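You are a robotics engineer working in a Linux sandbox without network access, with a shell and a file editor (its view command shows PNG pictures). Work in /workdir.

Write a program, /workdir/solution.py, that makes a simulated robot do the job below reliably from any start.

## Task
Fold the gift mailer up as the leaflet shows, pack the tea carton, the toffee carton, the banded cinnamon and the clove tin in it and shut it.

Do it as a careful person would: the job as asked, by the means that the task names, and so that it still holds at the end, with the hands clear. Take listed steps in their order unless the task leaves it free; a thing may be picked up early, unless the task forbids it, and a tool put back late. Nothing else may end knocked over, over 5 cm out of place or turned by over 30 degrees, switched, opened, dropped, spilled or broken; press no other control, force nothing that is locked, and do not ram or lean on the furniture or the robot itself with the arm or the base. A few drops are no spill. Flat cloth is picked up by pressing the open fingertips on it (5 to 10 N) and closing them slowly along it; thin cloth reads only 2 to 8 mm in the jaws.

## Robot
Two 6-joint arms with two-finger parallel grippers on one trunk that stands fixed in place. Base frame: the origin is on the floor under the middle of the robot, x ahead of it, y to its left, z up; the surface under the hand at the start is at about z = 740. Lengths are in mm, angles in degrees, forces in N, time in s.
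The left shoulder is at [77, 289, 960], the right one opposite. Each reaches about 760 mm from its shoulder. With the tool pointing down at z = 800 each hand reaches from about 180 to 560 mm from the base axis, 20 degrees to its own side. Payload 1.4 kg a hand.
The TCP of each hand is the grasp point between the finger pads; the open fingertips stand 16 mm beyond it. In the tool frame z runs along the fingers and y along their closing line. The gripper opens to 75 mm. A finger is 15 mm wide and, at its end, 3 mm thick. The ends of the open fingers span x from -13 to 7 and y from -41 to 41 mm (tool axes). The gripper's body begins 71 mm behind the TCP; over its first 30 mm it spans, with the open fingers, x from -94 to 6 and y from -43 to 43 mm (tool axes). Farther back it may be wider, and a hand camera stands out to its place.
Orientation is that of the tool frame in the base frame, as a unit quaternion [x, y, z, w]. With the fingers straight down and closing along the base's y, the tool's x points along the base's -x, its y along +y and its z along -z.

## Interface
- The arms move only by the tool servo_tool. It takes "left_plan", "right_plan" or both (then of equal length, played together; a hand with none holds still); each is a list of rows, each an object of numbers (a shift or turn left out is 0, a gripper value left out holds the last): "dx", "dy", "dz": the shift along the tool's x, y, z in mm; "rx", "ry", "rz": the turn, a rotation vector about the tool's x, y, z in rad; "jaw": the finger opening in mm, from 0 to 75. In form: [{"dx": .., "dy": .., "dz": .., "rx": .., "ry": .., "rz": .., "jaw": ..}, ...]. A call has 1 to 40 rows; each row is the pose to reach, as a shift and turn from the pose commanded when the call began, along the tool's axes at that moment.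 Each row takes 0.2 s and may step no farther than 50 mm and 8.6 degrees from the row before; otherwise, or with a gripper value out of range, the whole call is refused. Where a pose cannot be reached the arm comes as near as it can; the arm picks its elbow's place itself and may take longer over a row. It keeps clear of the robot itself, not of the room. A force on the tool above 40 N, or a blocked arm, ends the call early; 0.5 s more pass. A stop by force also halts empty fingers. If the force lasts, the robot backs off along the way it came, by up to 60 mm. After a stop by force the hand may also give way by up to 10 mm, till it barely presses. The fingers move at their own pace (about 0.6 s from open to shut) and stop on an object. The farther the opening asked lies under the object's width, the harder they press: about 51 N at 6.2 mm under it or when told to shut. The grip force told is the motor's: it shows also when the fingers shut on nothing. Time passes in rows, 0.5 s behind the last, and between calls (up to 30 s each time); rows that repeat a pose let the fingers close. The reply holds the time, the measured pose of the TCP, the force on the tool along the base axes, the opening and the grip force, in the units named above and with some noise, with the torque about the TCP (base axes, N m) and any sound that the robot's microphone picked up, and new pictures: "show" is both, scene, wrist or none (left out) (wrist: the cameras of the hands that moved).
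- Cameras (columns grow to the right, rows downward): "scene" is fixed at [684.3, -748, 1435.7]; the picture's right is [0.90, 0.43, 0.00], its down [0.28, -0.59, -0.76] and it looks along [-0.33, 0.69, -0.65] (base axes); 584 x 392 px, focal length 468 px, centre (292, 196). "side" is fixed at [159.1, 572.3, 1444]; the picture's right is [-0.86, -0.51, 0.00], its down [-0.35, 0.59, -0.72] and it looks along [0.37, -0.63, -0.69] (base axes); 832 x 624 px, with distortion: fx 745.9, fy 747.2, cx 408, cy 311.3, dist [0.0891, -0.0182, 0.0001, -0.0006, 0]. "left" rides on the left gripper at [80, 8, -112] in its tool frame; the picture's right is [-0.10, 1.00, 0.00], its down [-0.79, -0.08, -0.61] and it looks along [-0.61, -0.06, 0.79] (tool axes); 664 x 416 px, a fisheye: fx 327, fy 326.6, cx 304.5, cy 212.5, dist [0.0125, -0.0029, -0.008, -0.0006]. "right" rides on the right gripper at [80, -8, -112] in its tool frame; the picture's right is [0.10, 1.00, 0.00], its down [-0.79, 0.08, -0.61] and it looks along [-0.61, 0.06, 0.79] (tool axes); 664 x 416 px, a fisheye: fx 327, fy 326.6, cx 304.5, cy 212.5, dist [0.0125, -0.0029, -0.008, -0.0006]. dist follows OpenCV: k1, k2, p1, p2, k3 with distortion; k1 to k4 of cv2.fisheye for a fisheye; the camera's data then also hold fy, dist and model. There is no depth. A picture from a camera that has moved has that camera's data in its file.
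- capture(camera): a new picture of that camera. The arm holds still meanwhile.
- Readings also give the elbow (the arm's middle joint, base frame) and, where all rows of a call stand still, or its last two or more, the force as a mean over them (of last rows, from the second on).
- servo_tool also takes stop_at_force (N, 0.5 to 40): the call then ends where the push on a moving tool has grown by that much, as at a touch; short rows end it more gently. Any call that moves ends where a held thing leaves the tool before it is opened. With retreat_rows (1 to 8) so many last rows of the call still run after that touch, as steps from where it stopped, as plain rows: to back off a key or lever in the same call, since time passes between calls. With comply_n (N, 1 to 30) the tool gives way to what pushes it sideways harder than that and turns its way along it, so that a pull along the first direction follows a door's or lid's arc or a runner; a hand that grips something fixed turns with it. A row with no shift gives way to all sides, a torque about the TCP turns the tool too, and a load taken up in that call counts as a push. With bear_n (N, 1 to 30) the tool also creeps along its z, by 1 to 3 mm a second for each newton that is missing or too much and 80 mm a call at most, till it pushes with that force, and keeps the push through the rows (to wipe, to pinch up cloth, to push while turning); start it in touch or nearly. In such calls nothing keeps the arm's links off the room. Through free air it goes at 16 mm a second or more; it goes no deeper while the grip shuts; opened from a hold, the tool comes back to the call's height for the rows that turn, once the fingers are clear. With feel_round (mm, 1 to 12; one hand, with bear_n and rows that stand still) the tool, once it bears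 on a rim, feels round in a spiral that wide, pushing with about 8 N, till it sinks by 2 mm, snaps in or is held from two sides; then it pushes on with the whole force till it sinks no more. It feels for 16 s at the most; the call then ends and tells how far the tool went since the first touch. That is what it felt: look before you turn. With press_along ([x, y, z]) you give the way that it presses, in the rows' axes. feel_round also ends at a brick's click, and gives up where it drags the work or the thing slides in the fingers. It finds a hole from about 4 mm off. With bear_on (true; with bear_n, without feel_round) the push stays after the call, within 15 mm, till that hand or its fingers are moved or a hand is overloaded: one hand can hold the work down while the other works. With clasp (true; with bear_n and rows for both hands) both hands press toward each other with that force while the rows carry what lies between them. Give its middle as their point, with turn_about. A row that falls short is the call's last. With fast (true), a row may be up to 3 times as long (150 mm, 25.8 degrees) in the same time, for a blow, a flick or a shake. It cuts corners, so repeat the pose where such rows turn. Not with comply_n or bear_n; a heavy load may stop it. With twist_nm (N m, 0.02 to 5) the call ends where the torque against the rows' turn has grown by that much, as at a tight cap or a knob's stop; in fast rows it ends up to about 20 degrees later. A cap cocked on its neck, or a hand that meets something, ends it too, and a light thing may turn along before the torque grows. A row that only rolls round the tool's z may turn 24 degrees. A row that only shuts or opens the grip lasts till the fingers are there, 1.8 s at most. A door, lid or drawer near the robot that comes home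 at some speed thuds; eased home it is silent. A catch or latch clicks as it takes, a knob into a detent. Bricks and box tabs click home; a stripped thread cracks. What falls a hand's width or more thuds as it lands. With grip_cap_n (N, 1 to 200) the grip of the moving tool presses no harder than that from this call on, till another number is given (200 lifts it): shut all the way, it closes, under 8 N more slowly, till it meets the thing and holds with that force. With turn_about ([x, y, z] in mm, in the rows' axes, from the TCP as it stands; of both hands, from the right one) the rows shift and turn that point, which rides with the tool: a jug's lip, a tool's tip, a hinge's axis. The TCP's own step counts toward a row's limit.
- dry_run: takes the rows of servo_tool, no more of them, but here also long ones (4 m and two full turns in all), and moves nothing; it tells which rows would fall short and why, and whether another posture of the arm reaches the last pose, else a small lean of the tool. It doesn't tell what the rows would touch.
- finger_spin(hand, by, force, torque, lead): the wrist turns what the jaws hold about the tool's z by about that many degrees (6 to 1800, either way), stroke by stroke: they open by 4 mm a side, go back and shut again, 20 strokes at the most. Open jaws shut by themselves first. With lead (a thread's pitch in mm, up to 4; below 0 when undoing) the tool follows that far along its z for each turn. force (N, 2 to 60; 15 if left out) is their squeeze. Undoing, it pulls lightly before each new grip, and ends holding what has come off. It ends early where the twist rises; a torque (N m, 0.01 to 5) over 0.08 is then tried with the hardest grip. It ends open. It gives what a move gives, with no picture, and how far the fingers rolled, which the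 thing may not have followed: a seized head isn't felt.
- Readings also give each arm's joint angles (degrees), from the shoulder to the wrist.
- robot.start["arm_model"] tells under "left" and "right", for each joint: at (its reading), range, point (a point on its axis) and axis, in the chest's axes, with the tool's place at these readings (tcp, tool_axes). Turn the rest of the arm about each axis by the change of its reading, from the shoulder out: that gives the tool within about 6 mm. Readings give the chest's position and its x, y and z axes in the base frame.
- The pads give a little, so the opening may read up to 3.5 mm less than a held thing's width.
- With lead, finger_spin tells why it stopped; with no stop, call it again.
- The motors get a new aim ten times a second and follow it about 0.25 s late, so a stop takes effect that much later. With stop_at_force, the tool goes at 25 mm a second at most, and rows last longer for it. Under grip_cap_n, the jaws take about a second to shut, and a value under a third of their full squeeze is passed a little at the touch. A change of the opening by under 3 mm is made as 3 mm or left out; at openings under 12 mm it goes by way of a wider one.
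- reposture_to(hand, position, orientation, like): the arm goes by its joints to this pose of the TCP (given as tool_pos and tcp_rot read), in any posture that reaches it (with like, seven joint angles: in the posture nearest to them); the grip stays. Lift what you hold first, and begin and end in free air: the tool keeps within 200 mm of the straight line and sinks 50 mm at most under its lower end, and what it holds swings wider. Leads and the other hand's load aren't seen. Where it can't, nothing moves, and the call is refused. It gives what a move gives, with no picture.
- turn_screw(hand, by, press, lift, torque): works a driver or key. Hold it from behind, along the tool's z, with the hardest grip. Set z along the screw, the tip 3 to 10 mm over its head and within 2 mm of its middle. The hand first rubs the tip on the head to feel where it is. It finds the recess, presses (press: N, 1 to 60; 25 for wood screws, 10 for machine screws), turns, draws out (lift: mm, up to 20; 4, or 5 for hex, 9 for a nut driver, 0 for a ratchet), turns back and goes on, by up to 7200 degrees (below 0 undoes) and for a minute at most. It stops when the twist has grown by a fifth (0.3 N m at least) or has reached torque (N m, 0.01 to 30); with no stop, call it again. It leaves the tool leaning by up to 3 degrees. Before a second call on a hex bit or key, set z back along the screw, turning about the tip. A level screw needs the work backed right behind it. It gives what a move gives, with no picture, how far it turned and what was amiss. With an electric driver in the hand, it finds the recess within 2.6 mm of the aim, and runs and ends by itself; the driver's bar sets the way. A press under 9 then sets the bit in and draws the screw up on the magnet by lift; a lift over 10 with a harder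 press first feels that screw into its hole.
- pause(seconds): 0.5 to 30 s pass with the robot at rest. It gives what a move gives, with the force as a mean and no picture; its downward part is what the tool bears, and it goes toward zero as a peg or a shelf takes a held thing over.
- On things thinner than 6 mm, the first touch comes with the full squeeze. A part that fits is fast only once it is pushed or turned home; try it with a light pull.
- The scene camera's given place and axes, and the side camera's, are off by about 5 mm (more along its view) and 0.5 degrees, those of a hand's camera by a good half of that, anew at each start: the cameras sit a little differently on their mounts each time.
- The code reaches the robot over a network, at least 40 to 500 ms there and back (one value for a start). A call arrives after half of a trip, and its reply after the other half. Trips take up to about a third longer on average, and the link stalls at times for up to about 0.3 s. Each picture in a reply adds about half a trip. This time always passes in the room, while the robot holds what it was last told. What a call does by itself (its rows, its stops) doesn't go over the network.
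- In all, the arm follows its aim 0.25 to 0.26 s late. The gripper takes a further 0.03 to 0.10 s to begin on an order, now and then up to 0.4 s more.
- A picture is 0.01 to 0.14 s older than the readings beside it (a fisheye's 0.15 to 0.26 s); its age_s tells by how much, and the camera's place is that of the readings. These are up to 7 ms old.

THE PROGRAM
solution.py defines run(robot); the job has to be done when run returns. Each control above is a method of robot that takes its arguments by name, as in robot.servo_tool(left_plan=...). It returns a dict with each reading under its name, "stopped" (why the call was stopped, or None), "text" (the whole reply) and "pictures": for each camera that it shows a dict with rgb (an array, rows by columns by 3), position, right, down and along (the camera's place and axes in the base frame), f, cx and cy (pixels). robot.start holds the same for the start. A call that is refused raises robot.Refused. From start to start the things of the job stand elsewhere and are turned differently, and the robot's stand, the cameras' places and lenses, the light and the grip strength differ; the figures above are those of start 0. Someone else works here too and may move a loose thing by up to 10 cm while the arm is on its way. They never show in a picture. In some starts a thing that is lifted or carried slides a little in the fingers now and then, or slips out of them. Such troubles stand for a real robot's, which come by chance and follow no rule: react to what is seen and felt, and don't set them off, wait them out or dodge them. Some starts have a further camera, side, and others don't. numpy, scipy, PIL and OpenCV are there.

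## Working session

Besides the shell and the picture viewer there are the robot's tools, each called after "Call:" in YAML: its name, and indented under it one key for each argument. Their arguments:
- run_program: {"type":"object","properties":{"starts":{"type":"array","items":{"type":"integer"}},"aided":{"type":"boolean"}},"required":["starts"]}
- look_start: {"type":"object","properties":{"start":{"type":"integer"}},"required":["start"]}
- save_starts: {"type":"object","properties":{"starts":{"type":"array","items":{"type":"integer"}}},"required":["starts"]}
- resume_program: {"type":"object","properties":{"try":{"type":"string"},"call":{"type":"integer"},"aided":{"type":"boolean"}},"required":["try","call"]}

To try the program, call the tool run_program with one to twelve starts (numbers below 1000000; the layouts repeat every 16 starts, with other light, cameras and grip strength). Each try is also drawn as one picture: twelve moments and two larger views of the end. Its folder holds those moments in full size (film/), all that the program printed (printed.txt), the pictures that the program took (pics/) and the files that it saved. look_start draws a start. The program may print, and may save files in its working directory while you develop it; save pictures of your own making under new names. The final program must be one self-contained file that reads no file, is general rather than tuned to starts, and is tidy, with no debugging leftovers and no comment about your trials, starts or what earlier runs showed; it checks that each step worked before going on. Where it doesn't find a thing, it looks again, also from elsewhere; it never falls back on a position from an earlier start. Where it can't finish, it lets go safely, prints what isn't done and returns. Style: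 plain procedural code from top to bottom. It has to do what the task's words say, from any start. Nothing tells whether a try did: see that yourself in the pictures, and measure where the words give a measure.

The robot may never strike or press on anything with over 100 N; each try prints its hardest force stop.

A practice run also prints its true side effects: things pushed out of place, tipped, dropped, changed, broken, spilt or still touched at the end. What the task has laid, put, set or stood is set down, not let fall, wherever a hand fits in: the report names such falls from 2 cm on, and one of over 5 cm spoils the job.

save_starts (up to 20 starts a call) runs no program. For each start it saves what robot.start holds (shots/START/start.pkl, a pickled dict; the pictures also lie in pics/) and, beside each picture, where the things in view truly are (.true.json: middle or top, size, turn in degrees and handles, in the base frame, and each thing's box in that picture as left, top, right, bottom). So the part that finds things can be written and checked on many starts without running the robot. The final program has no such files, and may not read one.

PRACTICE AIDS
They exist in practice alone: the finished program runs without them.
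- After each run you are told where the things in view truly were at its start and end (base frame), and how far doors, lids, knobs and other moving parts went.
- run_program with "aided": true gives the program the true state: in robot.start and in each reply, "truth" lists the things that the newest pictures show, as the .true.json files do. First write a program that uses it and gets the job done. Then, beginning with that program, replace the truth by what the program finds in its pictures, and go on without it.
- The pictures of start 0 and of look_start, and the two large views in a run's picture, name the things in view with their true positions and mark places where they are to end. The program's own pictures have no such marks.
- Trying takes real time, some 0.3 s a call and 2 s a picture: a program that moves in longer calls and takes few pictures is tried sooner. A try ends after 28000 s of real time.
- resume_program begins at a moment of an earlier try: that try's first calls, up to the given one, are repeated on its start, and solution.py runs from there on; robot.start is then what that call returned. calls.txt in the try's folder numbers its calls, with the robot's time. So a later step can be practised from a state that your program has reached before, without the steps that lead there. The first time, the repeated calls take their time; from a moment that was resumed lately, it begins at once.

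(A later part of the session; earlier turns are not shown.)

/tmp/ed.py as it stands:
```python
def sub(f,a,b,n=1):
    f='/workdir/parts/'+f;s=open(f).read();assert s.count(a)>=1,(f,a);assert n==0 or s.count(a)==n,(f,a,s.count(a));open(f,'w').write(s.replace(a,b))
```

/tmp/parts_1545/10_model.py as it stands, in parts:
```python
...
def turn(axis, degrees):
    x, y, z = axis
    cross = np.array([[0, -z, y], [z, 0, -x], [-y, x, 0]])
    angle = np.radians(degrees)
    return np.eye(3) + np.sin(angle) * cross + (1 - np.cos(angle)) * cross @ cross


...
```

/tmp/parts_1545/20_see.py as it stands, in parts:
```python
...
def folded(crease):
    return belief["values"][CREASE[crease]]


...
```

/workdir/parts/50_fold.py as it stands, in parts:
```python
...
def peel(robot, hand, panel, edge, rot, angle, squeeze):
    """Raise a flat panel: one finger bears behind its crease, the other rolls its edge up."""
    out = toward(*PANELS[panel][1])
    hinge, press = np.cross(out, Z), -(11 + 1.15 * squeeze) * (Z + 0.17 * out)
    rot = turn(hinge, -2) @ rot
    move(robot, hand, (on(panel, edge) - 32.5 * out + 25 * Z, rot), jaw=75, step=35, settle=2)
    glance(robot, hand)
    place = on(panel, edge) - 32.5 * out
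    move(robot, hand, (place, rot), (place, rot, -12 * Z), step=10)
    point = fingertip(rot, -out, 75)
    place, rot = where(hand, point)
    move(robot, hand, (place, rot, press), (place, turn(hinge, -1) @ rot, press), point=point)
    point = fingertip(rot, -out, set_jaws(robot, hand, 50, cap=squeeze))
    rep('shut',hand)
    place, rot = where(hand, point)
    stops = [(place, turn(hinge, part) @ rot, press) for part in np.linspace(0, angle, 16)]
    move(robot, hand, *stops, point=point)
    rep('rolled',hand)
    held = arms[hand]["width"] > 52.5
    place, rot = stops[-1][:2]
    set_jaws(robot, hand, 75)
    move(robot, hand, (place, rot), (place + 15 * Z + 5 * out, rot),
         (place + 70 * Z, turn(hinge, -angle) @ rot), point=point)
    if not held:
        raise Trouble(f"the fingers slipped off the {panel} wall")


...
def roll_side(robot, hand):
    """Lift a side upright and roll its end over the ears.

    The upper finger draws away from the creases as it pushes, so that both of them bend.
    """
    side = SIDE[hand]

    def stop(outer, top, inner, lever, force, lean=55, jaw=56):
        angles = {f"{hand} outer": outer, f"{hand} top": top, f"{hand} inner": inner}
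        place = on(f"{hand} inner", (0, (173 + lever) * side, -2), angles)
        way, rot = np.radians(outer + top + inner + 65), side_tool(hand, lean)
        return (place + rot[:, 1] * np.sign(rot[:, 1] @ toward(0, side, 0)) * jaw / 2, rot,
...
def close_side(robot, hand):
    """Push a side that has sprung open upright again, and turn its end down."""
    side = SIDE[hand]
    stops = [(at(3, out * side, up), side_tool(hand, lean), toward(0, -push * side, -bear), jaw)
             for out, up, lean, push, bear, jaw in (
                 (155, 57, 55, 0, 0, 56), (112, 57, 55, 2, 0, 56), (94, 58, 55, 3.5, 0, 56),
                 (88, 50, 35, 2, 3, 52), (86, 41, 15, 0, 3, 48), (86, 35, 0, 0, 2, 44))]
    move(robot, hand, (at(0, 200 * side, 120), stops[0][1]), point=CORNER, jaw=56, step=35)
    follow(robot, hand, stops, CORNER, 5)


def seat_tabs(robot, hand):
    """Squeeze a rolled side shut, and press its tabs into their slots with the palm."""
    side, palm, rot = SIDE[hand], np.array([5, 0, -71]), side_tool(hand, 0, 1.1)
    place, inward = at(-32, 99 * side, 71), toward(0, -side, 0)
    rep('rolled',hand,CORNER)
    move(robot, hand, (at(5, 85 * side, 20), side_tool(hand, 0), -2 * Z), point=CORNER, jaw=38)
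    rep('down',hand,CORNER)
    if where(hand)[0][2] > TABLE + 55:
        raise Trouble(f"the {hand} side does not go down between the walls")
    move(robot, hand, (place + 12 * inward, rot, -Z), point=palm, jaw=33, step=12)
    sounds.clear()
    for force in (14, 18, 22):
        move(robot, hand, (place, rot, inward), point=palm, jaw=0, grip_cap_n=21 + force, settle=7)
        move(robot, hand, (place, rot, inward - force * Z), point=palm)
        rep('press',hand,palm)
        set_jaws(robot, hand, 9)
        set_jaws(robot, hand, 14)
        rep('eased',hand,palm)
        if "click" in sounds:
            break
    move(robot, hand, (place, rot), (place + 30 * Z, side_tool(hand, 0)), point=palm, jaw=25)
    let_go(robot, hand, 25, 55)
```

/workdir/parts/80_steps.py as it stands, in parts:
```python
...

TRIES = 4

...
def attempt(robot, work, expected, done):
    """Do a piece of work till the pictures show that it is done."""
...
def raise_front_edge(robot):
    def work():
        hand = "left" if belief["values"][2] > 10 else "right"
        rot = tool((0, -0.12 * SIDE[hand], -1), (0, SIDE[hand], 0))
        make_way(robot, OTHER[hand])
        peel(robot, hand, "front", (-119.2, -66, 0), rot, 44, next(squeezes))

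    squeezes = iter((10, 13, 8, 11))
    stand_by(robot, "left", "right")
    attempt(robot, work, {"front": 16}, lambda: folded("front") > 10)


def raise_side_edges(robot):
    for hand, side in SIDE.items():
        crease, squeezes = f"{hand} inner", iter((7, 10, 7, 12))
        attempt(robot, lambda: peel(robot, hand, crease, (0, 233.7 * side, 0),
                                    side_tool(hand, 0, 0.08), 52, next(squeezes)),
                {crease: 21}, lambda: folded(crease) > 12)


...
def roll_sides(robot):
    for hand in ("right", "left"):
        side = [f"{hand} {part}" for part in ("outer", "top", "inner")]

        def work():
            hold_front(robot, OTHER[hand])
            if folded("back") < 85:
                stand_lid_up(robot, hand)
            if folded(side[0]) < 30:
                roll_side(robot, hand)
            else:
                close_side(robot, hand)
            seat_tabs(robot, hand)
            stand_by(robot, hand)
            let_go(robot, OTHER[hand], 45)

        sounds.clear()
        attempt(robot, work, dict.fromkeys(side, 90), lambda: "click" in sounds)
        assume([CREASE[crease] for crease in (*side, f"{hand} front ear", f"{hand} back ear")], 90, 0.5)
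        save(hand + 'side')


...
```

```bash
cd /workdir; sed -E 's/ (back|lid|lfe|lbe|rfe|rbe|lw|rw|tuck)=[-0-9?\/]*//g' runs/091_start17/log.txt | cut -c1-200 | head -70; wc -l runs/091_start17/log.txt
```

```text
blank (np.float64(428.0), np.float64(-200.0), 24) 0.7926077
  fit ['1sc', '2si'] 1306 0.28 mis 0.001 [431 -209 22][ 431.  -202.2   22.3]
  fit ['3le', '4ri', '5le', '6ri'] 1668 0.21 mis 0.001 [431 -209 22][ 432.4 -210.    22.2]
goal [452.   0.   0.]
seen tea carton [569.  150.5 740.  -45.9] [558.0, 156.0, 750.0] 133.0
held l [262.6 280.7  17. ] F [-0.   0.1 -0.4] w 44.1 11.6 [431 -209 22]
seen banded cinnamon [ 615.  -568.5  740.   -70.2] [613.0, -562.0, 749.0] -70.0
held r [  34.  -403.2   17.9] F [ 0.4 -0.4 -1.2] w 28.1 11.9 [431 -209 22]
seen toffee carton [614.  103.  740.   64.8] [608.0, 99.0, 749.0] -115.0
seen toffee carton [530.5 137.  740.   64.8] [526.0, 132.0, 749.0] -115.0
held l [220.1 285.8  16. ] F [ 0.4 -0.1 -0.2] w 40.9 8.6 [431 -209 22]
SAVED clear_table call 66 t 140.2 [431 -209 22][ 432.4 -210.    22.2]
  fit ['7ri'] 301 0.21 mis 0.002 [431 -209 22][ 432.5 -210.4   22.1]
('dragged', 16, array([50.1,  0.5,  2.8]), array([110.1, 215.7,   2.8])) r [110.2 214.5   2.6] F [  1.2   5.6 -10.1] w 75.1 0.0 [431 -209 22]
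  fit ['8le', '9ri', '10sc'] 1360 0.22 mis 0.001 [431 -209 22][411.6 -39.9  20.7]
  fit ['11le'] 267 0.28 mis 0.006 [431 -209 22][412.9 -40.2  20.8]
('swung', 9, array([  74.3, -202.5,    0.2]), array([ -16.7, -195.6,    0.2])) r [ -10.3 -200.8    0.3] F [-5.2  2.5 -1.6] w 0.0 43.3 [431 -209 22]
  fit ['12le', '13ri', '14sc'] 1346 0.19 mis 0.001 [431 -209 22][400.7 -39.1   6.3]
  fit ['15le'] 245 0.23 mis 0.006 [431 -209 22][401.2 -39.5   6.4]
('swung', 5, array([  75.1, -202.7,    0.1]), array([  34.8, -204.8,    0.1])) r [  26.  -206.4    0.6] F [-4.   0.6 -2.6] w 0.0 40.5 [431 -209 22]
  fit ['16le', '17ri', '18sc'] 1309 0.22 mis 0.001 [431 -209 22][396.8 -39.   -1. ]
  fit ['19ri'] 288 0.32 mis 0.003 [431 -209 22][396.9 -38.8  -1. ]
('dragged', 16, array([50. , -0.2,  2.8]), array([60.9, 45.7,  2.8])) r [62.4 43.   2.2] F [  1.    5.4 -10. ] w 75.1 0.1 [431 -209 22]
  fit ['20le', '21ri', '22sc'] 1453 0.19 mis 0.001 [431 -209 22][408.4  -4.   -0.7]
SAVED lay_blank call 124 t 258.4 [431 -209 22][408.4  -4.   -0.7]
  fit ['23ri'] 215 0.24 mis 0.005 [431 -209 22][407.6  -3.8  -0.7]
shut r [-94.8 -68.2  -0.3] F [  0.2   0.4 -20.8] w 57.1 9.7 [431 -209 22]
rolled r [-83.3 -67.2  21.2] F [  2.4   0.9 -20.5] w 56.8 9.3 [431 -209 22]
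  fit ['24le', '25ri', '26sc'] 1415 0.26 mis 0.001 [431 -209 22][404.6  -4.6  -1.2] front=0?/13
SAVED raise_front_edge call 138 t 298.1 [431 -209 22][404.6  -4.6  -1.2] front=0?/13
  fit ['27le', '28ri'] 484 0.36 mis 0.002 [431 -209 22][404.8  -5.2  -1.3] front=0?/81
  fit ['29le', '30ri', '31sc'] 1418 0.26 mis 0.001 [431 -209 22][407.9  -6.    0.6] front=0?/85
SAVED raise_front call 162 t 367.3 [431 -209 22][407.9  -6.    0.6] front=0?/85
  fit ['32le'] 259 0.29 mis 0.002 [431 -209 22][408.2  -5.2   0.4] front=0?/85
shut l [ -3.  199.3   1.3] F [  0.3  -0.1 -18.3] w 71.9 4.2 [431 -209 22]
rolled l [ -5.7 184.9  26.1] F [  0.9  -2.5 -17. ] w 60.3 5.5 [431 -209 22]
  fit ['33le', '34ri', '35sc'] 1426 0.25 mis 0.001 [431 -209 22][408.2  -7.2   0.6] front=0?/85 li=0?/22
  fit ['36ri'] 366 0.34 mis 0.003 [431 -209 22][408.1  -7.7   0.8] front=0?/85 li=0?/23
shut r [  -1.7 -200.9    0.5] F [  0.1   0.2 -20.1] w 70.2 9.6 [431 -209 22]
rolled r [  -3.5 -185.6   24.7] F [  0.5   2.  -17.1] w 60.3 6.4 [431 -209 22]
  fit ['37le', '38ri', '39sc'] 1441 0.32 mis 0.001 [431 -209 22][407.8  -7.9   0.7] front=0?/85 li=0?/23 ri=0?/23
SAVED raise_side_edges call 186 t 426.8 [431 -209 22][407.8  -7.9   0.7] front=0?/85 li=0?/23 ri=0?/23
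  fit ['40le', '41ri'] 357 0.75 mis 0.001 [431 -209 22][406.4  -6.4   0.8] front=0?/84 li=0?/23 ri=0?/23
back max [431 -209 22]
  fit ['42le', '43ri', '44sc'] 1373 0.37 mis 0.001 [431 -209 22][406.8  -5.9   1. ] front=0?/82 li=0?/13 ri=0?/23
SAVED raise_back call 218 t 527.8 [431 -209 22][406.8  -5.9   1. ] front=0?/82 li=0?/13 ri=0?/23
  fit ['45le'] 387 0.82 mis 0.005 [431 -209 22][406.7  -6.3   1.8] front=0?/91 li=0?/13 ri=0?/23
  fit ['46le', '47ri', '48sc'] 1360 0.41 mis 0.001 [431 -209 22][403.8  -6.6   1.4] front=0?/86 li=0?/13 ri=0?/23
  fit ['49ri'] 373 0.43 mis 0.002 [431 -209 22][404.3  -5.3   1.9] front=0?/91 li=0?/13 ri=0?/23
  fit ['50ri'] 362 0.4 mis 0.002 [431 -209 22][404.9  -4.8   1.8] front=0?/91 li=0?/13 ri=0?/23
  fit ['51le', '52ri', '53sc'] 1326 0.35 mis 0.001 [431 -209 22][405.2  -5.4   1.8] front=0?/86 li=0?/13 ri=0?/23
SAVED turn_ears_in call 267 t 694.5 [431 -209 22][405.2  -5.4   1.8] front=0?/86 li=0?/13 ri=0?/23
  fit ['54ri'] 342 0.37 mis 0.002 [431 -209 22][405.2  -4.    2.4] front=0?/90 li=0?/13 ri=0?/23
  fit ['55ri'] 359 0.38 mis 0.002 [431 -209 22][406.   -3.9   2.4] front=0?/90 li=0?/13 ri=0?/23
touch r [  -1.7 -255.5    0.5] F [ 1.4  1.5 -5.6] w 0.0 38.7 [431 -209 22]
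under r [  -3.2 -215.4    3.3] F [ 0.7  1.1 -0.8] w 0.0 39.3 [431 -209 22]
rolled r [  2.7 -96.5  37.6] F [-1.  -1.1 -0.2] w 49.9 0.0 [431 -209 22]
down r [  2.  -86.9  16.8] F [-0.8 -0.1 -0. ] w 38.0 0.9 [431 -209 22]
SPOILED
  fit ['56le', '57ri', '58sc'] 1101 0.44 mis 0.001 [431 -209 22][407.3  -4.2   2.9] front=0?/86 li=0?/13 ro=-0?/87 rt=0?/97 ri=0?/96
   rescan {'right outer': np.float64(51.50411625102987)}
  fit ['56le', '57ri', '58sc'] 1132 0.43 mis 0.001 [431 -209 22][407.6  -4.1   2.9] front=0?/86 li=0?/13 ro=-0?/51 rt=0?/90 ri=0?/90
   rescan {'right top': np.float64(24.722034365122113), 'right inner': np.float64(19.89690051842736)}
  fit ['56le', '57ri', '58sc'] 1104 0.43 mis 0.040 [431 -209 22][407.4  -4.1   2.9] front=0?/86 li=0?/13 ro=-0?/52 rt=0?/25 ri=0?/20
   rescan {'right top': np.float64(89.75784527074838), 'right inner': np.float64(89.8531191752884)}
  fit ['56le', '57ri', '58sc'] 1104 0.44 mis 0.001 [431 -209 22][407.3  -4.2   2.9] front=0?/86 li=0?/13 ro=-0?/87 rt=0?/97 ri=0?/96
   rescan {'right outer': np.float64(52.23579758961618)}
  fit ['56le', '57ri', '58sc'] 1118 0.42 mis 0.001 [431 -209 22][407.5  -4.2   2.9] front=0?/86 li=0?/13 ro=-0?/51 rt=0?/89 ri=0?/89
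   rescan {'right top': np.float64(24.322104101489842), 'right inner': np.float64(19.39300391089077)}
  fit ['56le', '57ri', '58sc'] 1108 0.42 mis 0.040 [431 -209 22][407.4  -4.1   2.9] front=0?/86 li=0?/13 ro=-0?/52 rt=0?/24 ri=0?/19
138 runs/091_start17/log.txt
```

```bash
cd /workdir; for s in 57 58 54; do echo "=== $s"; sed -n '/SAVED turn_ears_in/,$p' runs/091_start$s/log.txt | grep -v '^  fit\|rescan\|^eased\|^under\|out of reach' | sed -E 's/ (lid|lfe|lbe|rfe|rbe|lw|rw|tuck)=[-0-9?\/]*//g; s/ w [0-9.]+ [0-9.]+//; s/ li=1[34]\??//; s/NOT DONE.*/NOT DONE/' | cut -c1-135 | head -42; done; echo == 17;  sed -n '/SAVED turn_ears_in/,$p' runs/091_start17/log.txt | grep  '^rolled\|^down\|heard\|SPOI\|touch' | cut -c1-70
```

```text
=== 57
SAVED turn_ears_in call 275 t 706.1 [390 0 0][386.6  -1.4  -0.2] front=84?/86 back=73/76/12 ri=22/23
touch r [   0.7 -255.    -0.1] F [ 0.7  0.9 -5.5] [390 -1 0] front=90 back=90 ri=22
rolled r [  0.5 -97.   36.9] F [-0.2 -1.2 -1.2] [390 0 0] front=90 back=89 ro=88 rt=89 ri=50
down r [  2.1 -86.2  18.2] F [ 0.2  0.1 -2. ] [390 -1 0] front=90 back=89 ro=90 rt=98 ri=50
SPOILED
NOT DONE
rolled r [  3.7 -87.1  51.5] F [  7.3   1.4 -15.1] [392 0 1] front=90 back=91 ro=83 rt=22 ri=98
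down r [  4.4 -87.   50.1] F [  9.9   3.  -21.9] [392 0 1] front=90 back=90 ro=85 rt=3 ri=118
press r [-14.6 -83.3 100. ] F [  5.   3. -27.] [419 16 7] front=87 back=92 ro=85 rt=2 ri=127
press r [-15.7 -84.3  97. ] F [  4.5   2.7 -29.3] [419 16 7] front=87 back=89 ro=88 ri=138
press r [-39.2 -94.9  66. ] F [  1.6  -1.2 -22.3] [414 9 3] front=87 back=88 ro=90 rt=63 ri=117
NOT DONE
   (lost)
rolled r [  3.6 -83.8  48.3] F [  5.9  -0.  -12.8] [398 0 0] front=90 back=90 ro=91 rt=19 ri=100
down r [  2.8 -83.4  45.9] F [  9.4   2.9 -21.3] [398 0 0] front=90 back=89 ro=91 rt=6 ri=116
press r [-36.1 -97.1  71.3] F [  2.5   0.8 -16.4] [401 3 1] front=90 back=89 ro=90 rt=69 ri=111
press r [-36.2 -98.   70.3] F [  1.7   0.2 -19.3] [401 3 1] front=90 back=89 ro=90 rt=70 ri=110
press r [-37.5 -98.5  69. ] F [  1.5  -0.1 -22.5] [401 2 1] front=89 back=87 ro=90 rt=74 ri=106
   ~~ heard: click, click
SAVED rightside call 415 t 1018.6 [401 2 1][398.5   1.1   0.3] front=90?/89 back=86/89/12 ro=90/90 rt=81/90 ri=99/90
touch l [ -2.4 257.7   2.7] F [ 4.1 -4.6 -7.9] [400 2 0] front=90 back=88 ro=90 rt=81 ri=99
rolled l [-0.5 98.2 35.9] F [-0.2  0.6 -1.2] [401 2 0] front=91 back=87 lo=89 lt=96 li=45 ro=90 rt=81 ri=99
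down l [ 1.1 86.9 15.3] F [-1.   0.4  1. ] [401 2 0] front=91 back=87 lo=90 lt=98 li=53 ro=90 rt=81 ri=99
SPOILED
NOT DONE
rolled l [ 1.7 86.3 23.9] F [-0.2  0.   1.3] [401 -1 -1] front=91 back=88 lo=87 lt=68 li=81 ro=90 rt=80 ri=99
down l [-0.3 88.  12.4] F [-0.9  0.2  0.9] [401 -1 -1] front=91 back=88 lo=88 lt=74 li=82 ro=90 rt=80 ri=99
press l [-38.7  98.2  73. ] F [  4.9  -1.  -19. ] [405 -3 -3] front=90 back=88 lo=90 lt=70 li=110 ro=90 rt=80 ri=99
   ~~ heard: click, click
SAVED leftside call 488 t 1191.3 [404 -3 -3][401.8  -3.8  -3.1] front=91?/89 back=88/91 lo=90/90 lt=86/90 li=93?/90 ro=90/90 rt=80/90 r
SAVED roll_sides call 488 t 1191.3 [404 -3 -3][401.8  -3.8  -3.1] front=91?/89 back=88/91 lo=90/90 lt=86/90 li=93?/90 ro=90/90 rt=80/90
DONE
=== 58
SAVED turn_ears_in call 322 t 841.2 [407 -11 3][403.4 -13.5   2.8] front=83?/90 back=72/76/12 ri=25/26
touch r [  -1.9 -254.3    2. ] F [ 1.7  1.6 -6.4] [408 -10 3] front=90 back=90 ri=25
rolled r [  1.6 -96.7  37.4] F [-0.2 -1.1 -1.2] [408 -10 3] front=90 back=89 ro=88 rt=71 ri=68
down r [  2.  -85.9  18.3] F [-0.2 -0.4 -0.8] [408 -10 3] front=90 back=89 ro=90 rt=78 ri=72
SPOILED
NOT DONE
   (lost)
rolled r [  1.7 -83.4  48.1] F [  7.3   0.7 -13.8] [412 -8 5] front=90 back=89 ro=88 rt=22 ri=100
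down r [  2.1 -84.1  45.9] F [  9.3   2.2 -20.3] [413 -8 5] front=90 back=90 ro=90 rt=5 ri=119
press r [-38.8 -97.9  71.5] F [  4.5   0.6 -18.2] [416 -6 7] front=90 back=87 ro=90 rt=70 ri=110
press r [-38.7 -97.8  71.1] F [  4.1   0.5 -22.1] [417 -6 7] front=90 back=85 ro=90 rt=72 ri=108
   ~~ heard: click, click
SAVED rightside call 403 t 1009.6 [417 -8 6][412.4 -12.    5.9] front=90?/91 back=87/89/12 ro=90/90 rt=85/90 ri=94/90
touch l [ -0.7 255.4  -1. ] F [ 0.9 -1.2 -5.6] [398 5 0] front=90 back=88 ro=90 rt=85 ri=94
rolled l [ 2.  97.7 39. ] F [ 0.   1.1 -1.9] [398 5 0] front=90 back=88 lo=88 lt=92 li=46 ro=90 rt=85 ri=94
down l [ 3.7 84.7 19.7] F [-0.   0.5 -1.2] [398 5 0] front=90 back=88 lo=90 lt=99 li=48 ro=90 rt=85 ri=94
SPOILED
NOT DONE
rolled l [ 3.8 88.7 36. ] F [-0.   0.3  0.4] [403 5 0] front=90 back=85 lo=90 lt=78 li=101 ro=90 rt=85 ri=94
down l [ 0.3 90.5 15. ] F [ 0.4 -0.6 -2.2] [403 5 0] front=90 back=85 lo=90 lt=78 li=101 ro=90 rt=85 ri=94
   ~~ heard: click, click
press l [-34.   98.7  68.7] F [ -1.    0.1 -12.2] [404 5 -1] front=90 back=89 lo=90 lt=82 li=98 ro=90 rt=85 ri=94
press l [-35.5  99.4  67.1] F [ -1.    1.  -14.7] [404 5 -1] front=90 back=90 lo=90 lt=88 li=92 ro=90 rt=85 ri=94
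press l [-37.1  99.5  66.3] F [ -0.2   0.9 -19.3] [403 5 0] front=90 back=87 lo=90 lt=90 li=90 ro=90 rt=85 ri=94
NOT DONE
rolled l [ 3.8 88.9 36.5] F [ 0.6  0.1 -0.3] [405 6 0] front=90 back=88 lo=90 lt=90 li=89 ro=90 rt=85 ri=94
down l [-1.6 90.1 14.2] F [ 0.1 -0.3 -1.1] [405 6 0] front=90 back=88 lo=90 lt=90 li=89 ro=90 rt=85 ri=94
press l [-34.9  99.1  67.8] F [ -1.   -0.1 -12.3] [405 5 -1] front=90 back=89 lo=90 lt=90 li=90 ro=90 rt=85 ri=94
press l [-36.2 100.1  67.1] F [ -0.5   0.9 -15.4] [405 5 -1] front=90 back=89 lo=90 lt=91 li=89 ro=90 rt=85 ri=94
press l [-38.1  99.5  65.9] F [  0.2   0.9 -19.8] [405 6 0] front=90 back=87 lo=90 lt=93 li=88 ro=90 rt=85 ri=94
NOT DONE
rolled l [ 4.8 87.6 36.6] F [ 0.6  0.1 -0.6] [406 6 -1] front=90 back=89 lo=90 lt=92 li=87 ro=90 rt=85 ri=94
down l [ 0.3 89.7 15.3] F [ 0.4 -0.4 -1.9] [406 6 -1] front=90 back=89 lo=90 lt=92 li=87 ro=90 rt=85 ri=94
press l [-34.8  98.5  67.8] F [ -1.2  -0.  -12. ] [407 6 -1] front=90 back=89 lo=90 lt=92 li=88 ro=90 rt=85 ri=94
press l [-36.2  99.2  66.9] F [ -0.6   0.4 -15.9] [407 6 -1] front=90 back=89 lo=90 lt=94 li=87 ro=90 rt=85 ri=94
press l [-37.5  99.7  66.1] F [ -0.1   0.5 -20. ] [406 6 -1] front=90 back=88 lo=90 lt=94 li=87 ro=90 rt=85 ri=95
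NOT DONE
TROUBLE could not fold: left outer, left top, left inner
[407 5 -1][403.3   1.7  -0.4] front=90?/91 back=89?/91 lo=90/93 lt=94/89 li=86/89 ro=90/90 rt=85/90 ri=95/90
=== 54
SAVED turn_ears_in call 309 t 829.0 [393 2 1][391.2   1.7   0.5] front=84?/86 back=73/76/12 ri=23/23
touch r [  -0.2 -256.     0.4] F [ 1.6  2.1 -6.4] [394 2 1] front=90 back=90 ri=23
rolled r [  0.7 -99.2  38.1] F [-0.7 -1.7 -0. ] [394 2 1] front=90 back=87 ro=88 rt=87 ri=53
down r [  1.6 -86.5  16.4] F [-0.6 -0.5  0.3] [394 2 1] front=90 back=89 ro=89 rt=96 ri=53
SPOILED
NOT DONE
   ~~ heard: click, click
rolled r [  2.  -93.6  35.1] F [-1.1 -0.4  2.5] [397 2 2] front=90 back=86 ro=90 rt=80 ri=99
down r [ -0.4 -91.3  13.5] F [-0.4  0.7 -0.7] [397 2 2] front=90 back=88 ro=90 rt=80 ri=99
press r [-34.1 -98.8  70.2] F [ -0.3   0.5 -13.5] [397 2 2] front=90 back=86 ro=90 rt=82 ri=99
press r [-35.6 -99.7  68.6] F [ -0.4   0.  -16.6] [397 2 2] front=90 back=86 ro=90 rt=88 ri=92
press r [ -36.5 -100.2   68.2] F [  0.3   0.1 -21.5] [397 2 1] front=90 back=88 ro=90 rt=90 ri=90
NOT DONE
rolled r [  3.4 -90.6  36.3] F [-0.2 -0.2  0.8] [397 3 2] front=90 back=88 ro=90 rt=91 ri=89
down r [ -0.7 -90.3  14.5] F [-0.2  0.4 -0.8] [397 3 2] front=90 back=88 ro=90 rt=91 ri=89
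press r [-34.  -98.8  69. ] F [ -0.6   0.5 -12.9] [398 3 2] front=90 back=89 ro=90 rt=91 ri=89
press r [-34.5 -99.7  68.8] F [ -0.7  -0.  -16.6] [398 3 2] front=90 back=89 ro=90 rt=93 ri=88
press r [ -36.4 -100.6   67.6] F [ -0.3  -0.1 -20.6] [398 3 2] front=90 back=87 ro=90 rt=95 ri=86
NOT DONE
rolled r [  4.4 -89.2  34.2] F [-0.8 -0.4  2. ] [396 3 2] front=90 back=89 ro=90 rt=94 ri=86
down r [ -0.5 -90.2  13.6] F [-0.4  0.3 -0.1] [396 3 2] front=90 back=88 ro=90 rt=94 ri=86
press r [-33.5 -98.3  69.3] F [ -0.3   0.7 -13.4] [396 3 2] front=90 back=88 ro=90 rt=94 ri=86
press r [-34.4 -99.3  68.9] F [ -0.5   0.1 -16.8] [396 3 2] front=90 back=88 ro=90 rt=94 ri=86
press r [-36.  -99.5  68.4] F [  0.4  -0.1 -21.4] [396 3 2] front=90 back=87 ro=90 rt=94 ri=86
NOT DONE
TROUBLE could not fold: right outer, right top, right inner
[396 2 2][394.8   1.3   2.1] front=91?/89 back=87/89/13 ro=90/90 rt=94/90 ri=85/89
== 17
touch r [  -1.7 -255.5    0.5] F [ 1.4  1.5 -5.6] w 0.0 38.7 [431 -209
rolled r [  2.7 -96.5  37.6] F [-1.  -1.1 -0.2] w 49.9 0.0 [431 -209 2
down r [  2.  -86.9  16.8] F [-0.8 -0.1 -0. ] w 38.0 0.9 [431 -209 22]
SPOILED
rolled r [  5.9 -82.2  49.2] F [  5.5   0.6 -11.9] w 43.5 1.5 [431 -20
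down r [ -3.5 -88.6  10.9] F [-0.7  0.1  1.1] w 38.9 0.3 [431 -209 22]
   ~~ heard: click, click
touch l [ -0.7 259.7  -0.1] F [ 3.3 -4.3 -7. ] w 0.0 44.4 [431 -209 22
rolled l [ 3.2 96.7 38.8] F [-0.4  0.3 -1. ] w 49.9 0.0 [431 -209 22]
down l [ 4.  86.5 17.5] F [-0.3  0.  -1. ] w 38.0 1.0 [431 -209 22]
SPOILED
rolled l [ 4.4 89.8 35. ] F [-0.2 -0.3  0.9] w 43.8 0.1 [431 -209 22]
down l [-0.9 93.1 12.5] F [-0.1 -0.9 -1. ] w 37.7 0.0 [431 -209 22]
   ~~ heard: click, click
rolled l [ 4.6 87.1 35.8] F [ 0.2 -0.4  0.1] w 43.8 0.1 [431 -209 22]
down l [-1.7 93.4 11.5] F [-0.2 -0.9 -0.5] w 38.0 0.0 [431 -209 22]
rolled l [ 4.3 88.1 35.6] F [-0.5 -0.3  0.9] w 43.5 0.0 [431 -209 22]
down l [-3.6 92.5 11.5] F [-0.4 -0.8 -0.1] w 37.7 0.2 [431 -209 22]
```

```bash
cd /workdir; for s in 60 56 58; do echo "=== $s"; sed -n '/SAVED lay_blank/,/SAVED raise_side_edges/p' runs/091_start$s/log.txt | grep -v 'rescan\|out of reach' | sed -E 's/ (back|lid|lfe|lbe|rfe|rbe|lw|rw|tuck)=[-0-9?\/]*//g' | cut -c1-150 ; done; echo; grep -h -A1 '^shut' runs/08[89]_*/log.txt runs/09[01]_*/log.txt | grep -v '^--\|^!!\|^   ' | paste - - | sed -E 's/ +/ /g; s/\[ /[/g' | awk '$3 ~ /^\[-[89]|^\[-10/' | sed -E 's/ (front|back|lid|lfe|lbe|rfe|rbe|lw|rw|tuck)=[-0-9?\/]*//g' | cut -c1-170
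```

```text
=== 60
SAVED lay_blank call 122 t 286.6 [402 7 -2][404.4   8.1  -2. ]
  fit ['23ri'] 258 0.46 mis 0.005 [402 7 -2][403.6   8.5  -2.1]
shut r [-87.7 -69.6  -2.6] F [ -0.8   0.9 -19.6] w 72.6 7.3 [401 7 -2]
rolled r [-70.1 -68.6  16.2] F [  0.8   0.9 -21.1] w 49.4 0.0 [401 7 -2]
RECOVER the fingers slipped off the front wall
  fit ['24le', '25ri', '26sc'] 1195 0.2 mis 0.001 [401 7 -2][403.9   8.2  -2. ]
NOT DONE {'front': 16}
  fit ['27ri'] 249 0.28 mis 0.006 [401 7 -2][402.8   8.4  -2.1]
shut r [-88.6 -68.9  -2.9] F [ -0.6   1.  -23.9] w 70.3 9.5 [400 7 -2]
rolled r [-71.5 -68.2  15. ] F [  2.    1.3 -23.2] w 48.6 0.0 [400 7 -2]
RECOVER the fingers slipped off the front wall
  fit ['28le', '29ri', '30sc'] 1175 0.21 mis 0.001 [400 7 -2][403.1   8.1  -2.1]
NOT DONE {'front': 16}
  fit ['31ri'] 238 0.28 mis 0.005 [400 7 -2][401.9   8.2  -2.2]
shut r [-87.9 -67.1  -2.3] F [ -0.5   0.8 -18.4] w 69.5 6.0 [398 7 -2]
rolled r [-71.8 -66.5  16.2] F [  0.9   0.9 -18.6] w 48.6 0.1 [398 8 -2]
RECOVER the fingers slipped off the front wall
  fit ['32le', '33ri', '34sc'] 1142 0.2 mis 0.001 [398 8 -2][401.3   8.5  -2.2]
NOT DONE {'front': 16}
  fit ['35ri'] 234 0.36 mis 0.005 [398 8 -2][400.6   8.7  -2.2]
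shut r [-87.  -68.4  -2.2] F [ -0.8   1.  -20.9] w 68.0 9.4 [397 8 -2]
rolled r [-79.5 -68.1  19.6] F [  3.1   1.  -20.5] w 61.6 7.2 [397 8 -2] front=45
  fit ['36le', '37ri', '38sc'] 1206 0.2 mis 0.001 [397 8 -2][400.4   8.6  -2.2] front=18?/16
SAVED raise_front_edge call 202 t 514.2 [397 8 -2][400.4   8.6  -2.2] front=18?/16
  fit ['39le', '40ri'] 605 0.45 mis 0.002 [397 8 -2][401.6   8.9  -2.3] front=80/80
  fit ['41le', '42ri', '43sc'] 1212 0.23 mis 0.002 [401 6 -1][403.5   7.1  -0.5] front=84?/86
SAVED raise_front call 226 t 593.5 [401 6 -1][403.5   7.1  -0.5] front=84?/86
  fit ['44le'] 245 0.27 mis 0.004 [401 6 -1][403.8   8.1  -0.6] front=84/86
shut l [ -1.2 200.6   1.2] F [  0.1  -0.2 -20.6] w 70.3 9.7 [400 8 -1] front=84
rolled l [ -3.  187.4  24. ] F [  0.4  -2.8 -16.4] w 56.6 6.3 [400 5 -1] front=84 li=53
  fit ['45le', '46ri', '47sc'] 1200 0.23 mis 0.002 [400 5 -1][402.8   6.   -0.7] front=84?/86 li=23/22
  fit ['48ri'] 351 0.34 mis 0.012 [400 5 -1][402.    6.4  -0.6] front=84/85 li=23/22
shut r [  -2.2 -202.    -0.1] F [ -0.1   0.2 -20.1] w 67.3 6.7 [399 2 -1] front=84 li=23
rolled r [  -5.7 -189.4   23.2] F [  0.6   2.5 -17. ] w 56.6 8.4 [400 6 -1] front=84 li=23 ri=53
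  fit ['49le', '50ri', '51sc'] 1209 0.25 mis 0.002 [400 6 -1][402.7   6.4  -0.6] front=84?/85 li=23/22 ri=23/22
SAVED raise_side_edges call 250 t 665.2 [400 6 -1][402.7   6.4  -0.6] front=84?/85 li=23/22 ri=23/22
=== 56
SAVED lay_blank call 74 t 149.8 [350 -10 16][345.9 -10.4  15.9]
  fit ['19le'] 204 0.28 mis 0.005 [350 -10 16][345.4 -12.   16. ]
shut l [-89.4 -63.1  -2.3] F [  0.1   0.  -21.9] w 66.7 11.7 [348 -10 16]
rolled l [-68.7 -73.1  17.6] F [  0.8   0.6 -21.1] w 47.8 0.0 [350 -9 16] front=13
!! servo_tool stopped in row 1 (left hand): the force on the tool passed its limit at 42 N (the readings are from after the stop); the commanded pose 
   in ['attempt:45', 'work:61', 'peel:39', 'set_jaws:202', 'send:149']
   at left [-74.1 -87.1  29.5] q [ 47.2  80.8  27.4  77.3  45.8 -25.4] F [7.5, -6.9, -1.4] [(21, 'finger', 'base'), (24, 'finger', 'table'), (25, 'fin
   at right [-115.4 -317.3  242.3] q [-10.6  -1.2 101.1  69.5  86.6 -11.1] F [-0.5, -0.3, -0.7] [(199, 'cam', 'plate'), (262, 'finger', 'table'), (270
RECOVER the fingers slipped off the front wall
  fit ['20le', '21ri', '22sc'] 1241 0.33 mis 0.001 [359 -10 16][354.1 -10.4  16.3] front=11?/9
NOT DONE {'front': 16}
  fit ['23le'] 242 0.22 mis 0.005 [359 -10 16][354.6 -12.   16.6] front=11/9
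shut l [-90.6 -54.4  -4.8] F [ -0.2   0.3 -24.2] w 66.2 11.9 [356 -10 16] front=11
rolled l [-78.1 -59.1  15.9] F [  3.1   0.  -21.4] w 57.8 11.6 [356 -10 16] front=56
  fit ['24le', '25ri', '26sc'] 1208 0.31 mis 0.001 [361 -12 16][356.4 -13.1  16. ] front=23?/22
SAVED raise_front_edge call 111 t 247.3 [361 -12 16][356.4 -13.1  16. ] front=23?/22
  fit ['27le', '28ri'] 596 0.43 mis 0.001 [361 -12 16][356.7 -14.1  16.2] front=80/81
  fit ['29le', '30ri', '31sc'] 1159 0.26 mis 0.004 [363 -13 17][358.3 -13.   16.8] front=84?/84
SAVED raise_front call 135 t 321.7 [363 -13 17][358.3 -13.   16.8] front=84?/84
  fit ['32ri'] 404 0.26 mis 0.002 [363 -12 17][358.3 -12.6  16.9] front=90/90
  fit ['33le', '34ri', '35sc'] 1156 0.33 mis 0.002 [358 1 0][352.3   0.5   0.3] front=84?/93
  fit ['36le'] 257 0.37 mis 0.006 [358 1 0][351.7   3.    0.3] front=84/93
shut l [ -2.7 202.2   0.5] F [  0.3  -0.1 -20.8] w 68.4 6.7 [357 5 0] front=84
rolled l [ -2.5 189.3  23.6] F [  0.1  -2.8 -16.5] w 56.6 10.7 [357 2 0] front=84 li=53
  fit ['37le', '38ri', '39sc'] 1118 0.33 mis 0.002 [357 2 0][351.3   1.1   0.2] front=84?/94 li=23/22
  fit ['40ri'] 349 0.34 mis 0.002 [357 2 0][350.1   0.5   0.4] front=84/94 li=23/22
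shut r [  -2.9 -203.7    0.6] F [  0.2   0.1 -19. ] w 66.0 7.7 [356 -1 0] front=83 li=23
rolled r [  -3.9 -189.3   26. ] F [  0.5   1.7 -17.9] w 56.4 12.6 [356 1 1] front=83 li=23 ri=52
  fit ['41le', '42ri', '43sc'] 1113 0.34 mis 0.001 [356 1 1][351.1   0.5   0.4] front=83?/95 li=23/22 ri=22/21
SAVED raise_side_edges call 173 t 414.4 [356 1 1][351.1   0.5   0.4] front=83?/95 li=23/22 ri=22/21
=== 58
SAVED lay_blank call 158 t 337.4 [403 -3 -1][399.1  -5.1  -0.5]
  fit ['35ri'] 239 0.25 mis 0.006 [403 -3 -1][398.5  -5.2  -0.6]
shut r [-93.2 -68.6  -0.6] F [  0.3   0.2 -21. ] w 63.7 10.3 [400 -3 -1]
rolled r [-82.4 -67.6  19.5] F [  2.    0.5 -20.8] w 58.8 10.8 [400 -3 -1] front=43
  fit ['36le', '37ri', '38sc'] 1391 0.22 mis 0.001 [399 -4 -1][394.9  -6.8  -1.1] front=17?/17
SAVED raise_front_edge call 172 t 379.9 [399 -4 -1][394.9  -6.8  -1.1] front=17?/17
  fit ['39le', '40ri'] 549 0.32 mis 0.002 [400 -4 -1][394.7  -5.5  -1. ] front=81/82
  fit ['41le', '42ri', '43sc'] 1364 0.22 mis 0.002 [405 -6 2][400.2  -8.8   1.8] front=83?/92
SAVED raise_front call 196 t 452.1 [405 -6 2][400.2  -8.8   1.8] front=83?/92
  fit ['44le'] 244 0.24 mis 0.005 [405 -6 2][400.8  -8.9   1.8] front=83/92
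shut l [ -1.5 199.5  -0.6] F [  0.3  -0.2 -20.5] w 70.2 8.3 [404 -5 2] front=83
rolled l [ -5.  185.5  23.6] F [  0.7  -2.  -17.4] w 56.7 6.8 [404 -9 2] front=83 li=53
  fit ['45le', '46ri', '47sc'] 1351 0.24 mis 0.001 [404 -9 2][399.6 -11.8   1.6] front=83?/93 li=23/22
  fit ['48ri'] 341 0.29 mis 0.004 [404 -9 2][398.5 -12.4   1.8] front=83/93 li=23/22
shut r [  -1.  -199.2    0.1] F [  0.2   0.1 -20.2] w 72.5 5.4 [404 -10 2] front=83 li=23
rolled r [  -0.6 -178.8   20.4] F [  0.2   2.1 -15. ] w 51.0 0.0 [404 -9 2] front=83 li=23 ri=2
RECOVER the fingers slipped off the right inner wall
  fit ['49le', '50ri', '51sc'] 1367 0.22 mis 0.001 [404 -9 2][399.5 -11.9   1.5] front=83?/93 li=23/22 ri=2/3
NOT DONE {'right inner': 21}
  fit ['52ri'] 358 0.24 mis 0.003 [404 -9 2][398.5 -13.    1.8] front=83/93 li=23/22 ri=2/3
shut r [  -4.8 -200.5   -0.9] F [  0.2  -0.1 -22.8] w 69.4 11.1 [404 -12 2] front=82 li=23 ri=3
rolled r [  -3.5 -186.1   23.4] F [  0.5   2.9 -19.9] w 60.3 7.0 [404 -12 2] front=82 li=23 rt=3 ri=57
  fit ['53le', '54ri', '55sc'] 1354 0.25 mis 0.001 [403 -12 2][398.7 -14.2   1.6] front=82?/94 li=23/22 ri=25/25
SAVED raise_side_edges call 241 t 563.4 [403 -12 2][398.7 -14.2   1.6] front=82?/94 li=23/22 ri=25/25

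shut r [-93.1 -71.6 0.3] F [0.2 0.3 -21.2] w 64.0 6.9 [391 -5 -1]	rolled r [-79.5 -72.3 20.9] F [1.5 0.9 -21.3] w 61.3 5.6 [391 -5 -1]
shut r [-91.1 -72.3 0.5] F [0.4 0.2 -21.3] w 64.0 7.6 [386 3 -2]	rolled r [-82.4 -72.1 22.4] F [2.6 0.6 -20.5] w 58.8 12.5 [386 3 -2]
shut r [-95.3 -70.3 1.3] F [0.3 0.4 -21.2] w 55.9 9.7 [389 -5 4]	rolled r [-82.3 -68.7 23.3] F [1.1 0.8 -22.8] w 55.7 8.1 [389 -5 4]
shut r [-94.2 -71.2 0.5] F [0.4 0.3 -19. ] w 59.2 9.2 [334 -10 15]	rolled r [-82.2 -70.7 22.8] F [1.4 0.6 -19.9] w 59.0 8.4 [335 -10 15]
shut r [-85.4 -71.9 -0.5] F [-0.6 0.9 -21.1] w 68.4 11.1 [398 11 -3]	rolled r [-76.1 -70.7 23.7] F [1.8 0.8 -21.4] w 64.1 5.7 [398 11 -3]
shut r [-92.6 -71. -0.7] F [0.4 0.4 -21.8] w 63.0 7.6 [387 -2 2]	rolled r [-81.7 -71. 20.5] F [1.6 1. -21.6] w 59.7 6.3 [388 -2 2]
shut r [-93.2 -69.6 -0.7] F [0.3 0.5 -21.6] w 60.5 8.2 [396 -5 1]	rolled r [-82.1 -68.4 20.5] F [2.2 0.7 -20.9] w 58.8 11.6 [397 -5 1]
shut r [-94.1 -69.3 -0.8] F [0.2 0.3 -20.9] w 58.5 8.2 [387 6 -1]	rolled r [-81.6 -68.6 19.6] F [2.3 0.9 -20.4] w 58.1 6.8 [387 6 -1]
shut r [-91.8 -68.7 -0.3] F [0.3 0.3 -21.5] w 64.0 8.3 [386 3 -1]	rolled r [-81.5 -68.3 21.1] F [1.6 0.6 -21.8] w 58.5 10.6 [387 3 -1]
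shut r [-91.9 -67.3 0.8] F [0.5 0.4 -23. ] w 64.5 9.4 [399 -5 1]	rolled r [-79.8 -66.7 20.2] F [1.2 0.6 -22. ] w 60.8 6.1 [399 -5 1]
shut r [-92.8 -68.2 -2.4] F [0.2 0. -22. ] w 63.5 10.6 [381 16 -5]	rolled r [-76.4 -69.5 13.6] F [1.3 0.4 -20.2] w 48.3 0.1 [383 16 -5]
shut r [-95. -73.3 -3.6] F [-0.4 -0.1 -23.3] w 62.7 11.2 [375 11 -6]	rolled r [-81.5 -73.3 16.2] F [1.6 0.5 -24.8] w 58.9 14.2 [375 11 -6]
shut r [-92.6 -67.3 -0.1] F [0.2 0.6 -21.1] w 63.5 7.2 [406 0 -4]	rolled r [-83.3 -67.8 19.9] F [2.5 1.3 -20.4] w 59.7 7.8 [406 0 -4]
shut r [-90.6 -67.5 -0.7] F [0.4 0.4 -21.1] w 66.0 6.5 [402 8 -4]	rolled r [-78.3 -65.6 23.3] F [1.2 1. -22.4] w 62.6 6.6 [402 8 -4]
shut r [-93.7 -67.7 -0.4] F [0.3 0.2 -21. ] w 61.4 7.8 [386 -8 3]	rolled r [-82.3 -66.6 20.4] F [2.3 0.9 -20.4] w 59.5 7.7 [386 -8 3]
shut r [-91.5 -67.4 0.8] F [0.4 0.5 -22.1] w 65.9 7.5 [386 1 1]	rolled r [-80.2 -67.1 24. ] F [1.7 1. -21.5] w 61.6 6.1 [386 1 1]
shut l [-88.6 -61.4 -3.4] F [0.1 0. -22.5] w 68.6 6.2 [347 -8 18]	rolled l [-74.1 -68. 18.5] F [1.4 0.2 -21. ] w 61.9 5.9 [348 -8 18]
shut l [-88. -63.1 -1.3] F [0. -0.2 -24.7] w 64.3 6.6 [314 -26 33]	rolled l [-78.1 -63.7 19.6] F [2.4 -0.3 -19.3] w 58.9 10.7 [315 -25 33]
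shut r [-91.7 -67.1 0.5] F [0.4 0.1 -21. ] w 65.3 8.3 [400 -6 2]	rolled r [-75.2 -67.3 15.1] F [1. 0.6 -21.1] w 48.6 0.1 [402 -6 2]
shut r [-94.4 -71.1 -1.2] F [-0.1 0.4 -23.7] w 61.6 8.2 [397 -7 1]	rolled r [-80.9 -68.9 17.8] F [2.2 0.6 -24.2] w 57.2 8.2 [397 -7 2]
shut r [-90.4 -68.5 -0.1] F [0.2 0.6 -21.2] w 66.1 8.4 [405 14 -3]	rolled r [-76.6 -68.8 16.8] F [1.4 0.9 -21.2] w 48.3 0.1 [407 15 -3]
shut r [-92.9 -74.3 -1.6] F [-0.5 1. -22.9] w 71.4 8.8 [405 15 -3]	rolled r [-81.5 -73.2 19.2] F [2.1 0.9 -24.1] w 58.5 15.5 [405 14 -3]
rolled r [-9. -188.4 23.5] F [0.6 2.8 -19.8] w 59.3 6.4 [411 11 -1] li=21 rt=2 ri=63	shut l [-88.3 -62.1 -2.2] F [-0.1 0.4 -20.1] w 66.7 7.0 [355 -17 18]
rolled r [-81.6 -66.5 21.5] F [2.9 1. -19.8] w 59.2 9.7 [401 7 -1]	shut l [-2.7 199.8 1.3] F [0.3 -0.1 -19.1] w 69.0 6.6 [400 8 -1]
rolled r [-81.2 -66.8 20.6] F [1.7 0.7 -21.7] w 59.6 6.7 [388 -3 1]	shut l [-3.7 200.3 -1.5] F [0.2 -0.2 -19.4] w 70.7 5.2 [392 -3 3]
rolled r [-83.3 -67.2 21.2] F [2.4 0.9 -20.5] w 56.8 9.3 [431 -209 22]	shut l [-3. 199.3 1.3] F [0.3 -0.1 -18.3] w 71.9 4.2 [431 -209 22]
rolled r [-82.7 -71. 19.8] F [2.1 0.8 -21. ] w 59.7 8.6 [386 5 -2]	shut l [-2.3 201.2 -0. ] F [0.1 -0.1 -19.7] w 69.8 6.3 [391 6 1]
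rolled r [-82.4 -67.6 19.5] F [2. 0.5 -20.8] w 58.8 10.8 [400 -3 -1]	shut l [-1.5 199.5 -0.6] F [0.3 -0.2 -20.5] w 70.2 8.3 [404 -5 2]
```

```bash
cd /workdir; cat > /tmp/e2.py <<'EOF'
from ed import sub
f='50_fold.py'
sub(f,'''    stops = [(place, turn(hinge, part) @ rot, press) for part in np.linspace(0, angle, 16)]
''','''    stops = [(place, turn(hinge, part) @ rot, press)
             for part in (*np.arange(0, 6, 0.6), *np.linspace(6, angle, 14))]
''')
sub(f,'''    """Raise a flat panel: one finger bears behind its crease, the other rolls its edge up."""
''','''    """Raise a flat panel: one finger bears behind its crease, the other rolls its edge up.

    The roll begins slowly, so that the outer finger slides up to the edge before it lifts.
    """
''')
sub(f,'''                 (155, 57, 55, 0, 0, 56), (112, 57, 55, 2, 0, 56), (94, 58, 55, 3.5, 0, 56),
                 (88, 50, 35, 2, 3, 52), (86, 41, 15, 0, 3, 48), (86, 35, 0, 0, 2, 44))]''',
'''                 (155, 57, 55, 0, 0, 56), (112, 57, 55, 2, 0, 56), (91, 58, 55, 4, 0, 56),
                 (84, 50, 35, 3, 2, 52), (82, 41, 15, 2, 3, 48), (83, 35, 0, 1, 2, 44))]''')
sub(f,"TABLE + 55:","TABLE + 52:")
sub(f,'''    sounds.clear()
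    for force''','''    for force''')
sub(f,'''    """Lift a side upright and roll its end over the ears.

''','''    """Feel for the table, slide under a side's edge, lift it and roll its end over the ears.

''')
f='80_steps.py'
sub(f,'''        attempt(robot, work, dict.fromkeys(side, 90), lambda: "click" in sounds)
''','''        attempt(robot, work, dict.fromkeys(side, 90),
                lambda: "click" in sounds and folded(side[0]) > 75)
''')
sub(f,"TRIES = 4","TRIES = 5")
sub(f,"iter((10, 13, 8, 11))","cycle((10, 13, 11))")
sub(f,"iter((7, 10, 7, 12))","cycle((7, 10, 12))")
EOF
PYTHONPATH=/tmp python /tmp/e2.py; ls parts; cat parts/00*; cat build.py; cat parts/35_goods.py
```

```text
10_model.py
20_see.py
25_find.py
30_move.py
35_goods.py
40_arrange.py
50_fold.py
60_pack.py
70_shut.py
80_steps.py
90_run.py
import glob,re,sys
src=''.join(open(f).read() for f in sorted(glob.glob('/workdir/parts/*.py')))
src=re.sub(r'(?m)^ *(say|rep|peek|dbg|save|goods|jd|tell)\(.*\n','',src)
compile(src,'s','exec')
open(sys.argv[1] if len(sys.argv)>1 else '/workdir/solution.py','w').write(src)
print(len(src.splitlines()),'lines; long:',[i+1 for i,l in enumerate(src.splitlines()) if len(l)>100])


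# ---------------------------------------------------------- handling goods

GRIP = np.array([-4, 0, 8])
PITCH = 36
BULGES = np.array([(86, 0, -118), (-94, 43, -86), (-94, -43, -86), (0, 22, 16), (0, -22, 16)])


def holding(pitch=PITCH, roll=0):
    """The tool's axes in those of a good that it grips across its width."""
    return turn(X, roll) @ turn(Y, -pitch) @ TOOL_DOWN


def grip_at(pose, hold, lift=0):
    return pose[:3] + (15 + lift) * Z, turn(Z, pose[3]) @ hold


def leeway(hand, place, rot, point=TIP):
    """How much room a pose leaves to the joints' limits, the trunk and the leaflet."""
    joints, spare = solve(hand, place, rot, point)
    position, rot = forward(hand, joints)[:2]
    bulges = position + BULGES @ rot.T
    return min(spare, np.maximum(bulges[:, 0] - TRUNK, bulges[:, 2] - 925).min(),
               charted(room["clear"], bulges[:3]).min() - 25)


def choose_grip(hand, name, pose, holds):
    """The good's pose, turned as its symmetry allows, and the first hold within reach."""
    poses = [pose + (0, 0, 0, spin) for spin in range(0, 360, 15 if name == "clove tin" else 180)]
    for hold in holds:
        rooms = [min(leeway(hand, *grip_at(turned, hold, lift), GRIP) for lift in (0, 80))
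                 for turned in poses]
        if max(rooms) > 10:
            return poses[np.argmax(rooms)], hold
    return None


def take(robot, hand, name, holds):
    """Look at a good from close above and grip it; its pose and the hold, or None."""
    width = GOODS[name][1]
    for _ in range(3):
        grip = choose_grip(hand, name, room[name], holds)
        if grip is None:
            return None
        pose, hold = grip
        travel(robot, hand, *grip_at(pose, hold, 80), GRIP, jaw=75, settle=2)
        seen = find_good([photograph(robot, hand)], name, pose[2] - TABLE, pose[:3])
        if seen is None:
            return None
        room[name] = seen
        say('seen',name,seen,T.get(name,{}).get('centre'),T.get(name,{}).get('yaw'))
        change = np.r_[seen[:3] - pose[:3], wrap(seen[3] - pose[3], 180) * (name != "clove tin")]
        pose = pose + change
        if np.abs(change).max() > 20 or leeway(hand, *grip_at(pose, hold), GRIP) < 8:
            continue
        move(robot, hand, grip_at(pose, hold, 24), point=GRIP, step=18, jaw=min(width + 28, 75))
        move(robot, hand, grip_at(pose, hold), point=GRIP, step=5)
        if abs(set_jaws(robot, hand, 0, cap=10) - width) < 6:
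            rep('held',hand,GRIP)
            return pose, hold
        rep('missed',hand,GRIP)
        set_jaws(robot, hand, 75)
        move(robot, hand, grip_at(pose, hold, 80), point=GRIP)
    return None


def set_down(robot, hand, name, pose, hold):
    move(robot, hand, grip_at(pose, hold, 16), point=GRIP, step=12, settle=2, patience=0)
    move(robot, hand, grip_at(pose, hold, -1), point=GRIP, step=5, settle=2, patience=0)
    if where(hand, GRIP)[0][2] > grip_at(pose, hold, 16)[0][2]:
        raise Trouble("something lies under the " + name)
    if arms[hand]["width"] < GOODS[name][1] - 12:
        raise Trouble(f"the {name} is no longer in the fingers")
    set_jaws(robot, hand, GOODS[name][1] + 8)
    room[name] = pose
    move(robot, hand, grip_at(pose, hold, 25), point=GRIP, step=10, settle=0)cat: 'parts/00*': No such file or directory
```

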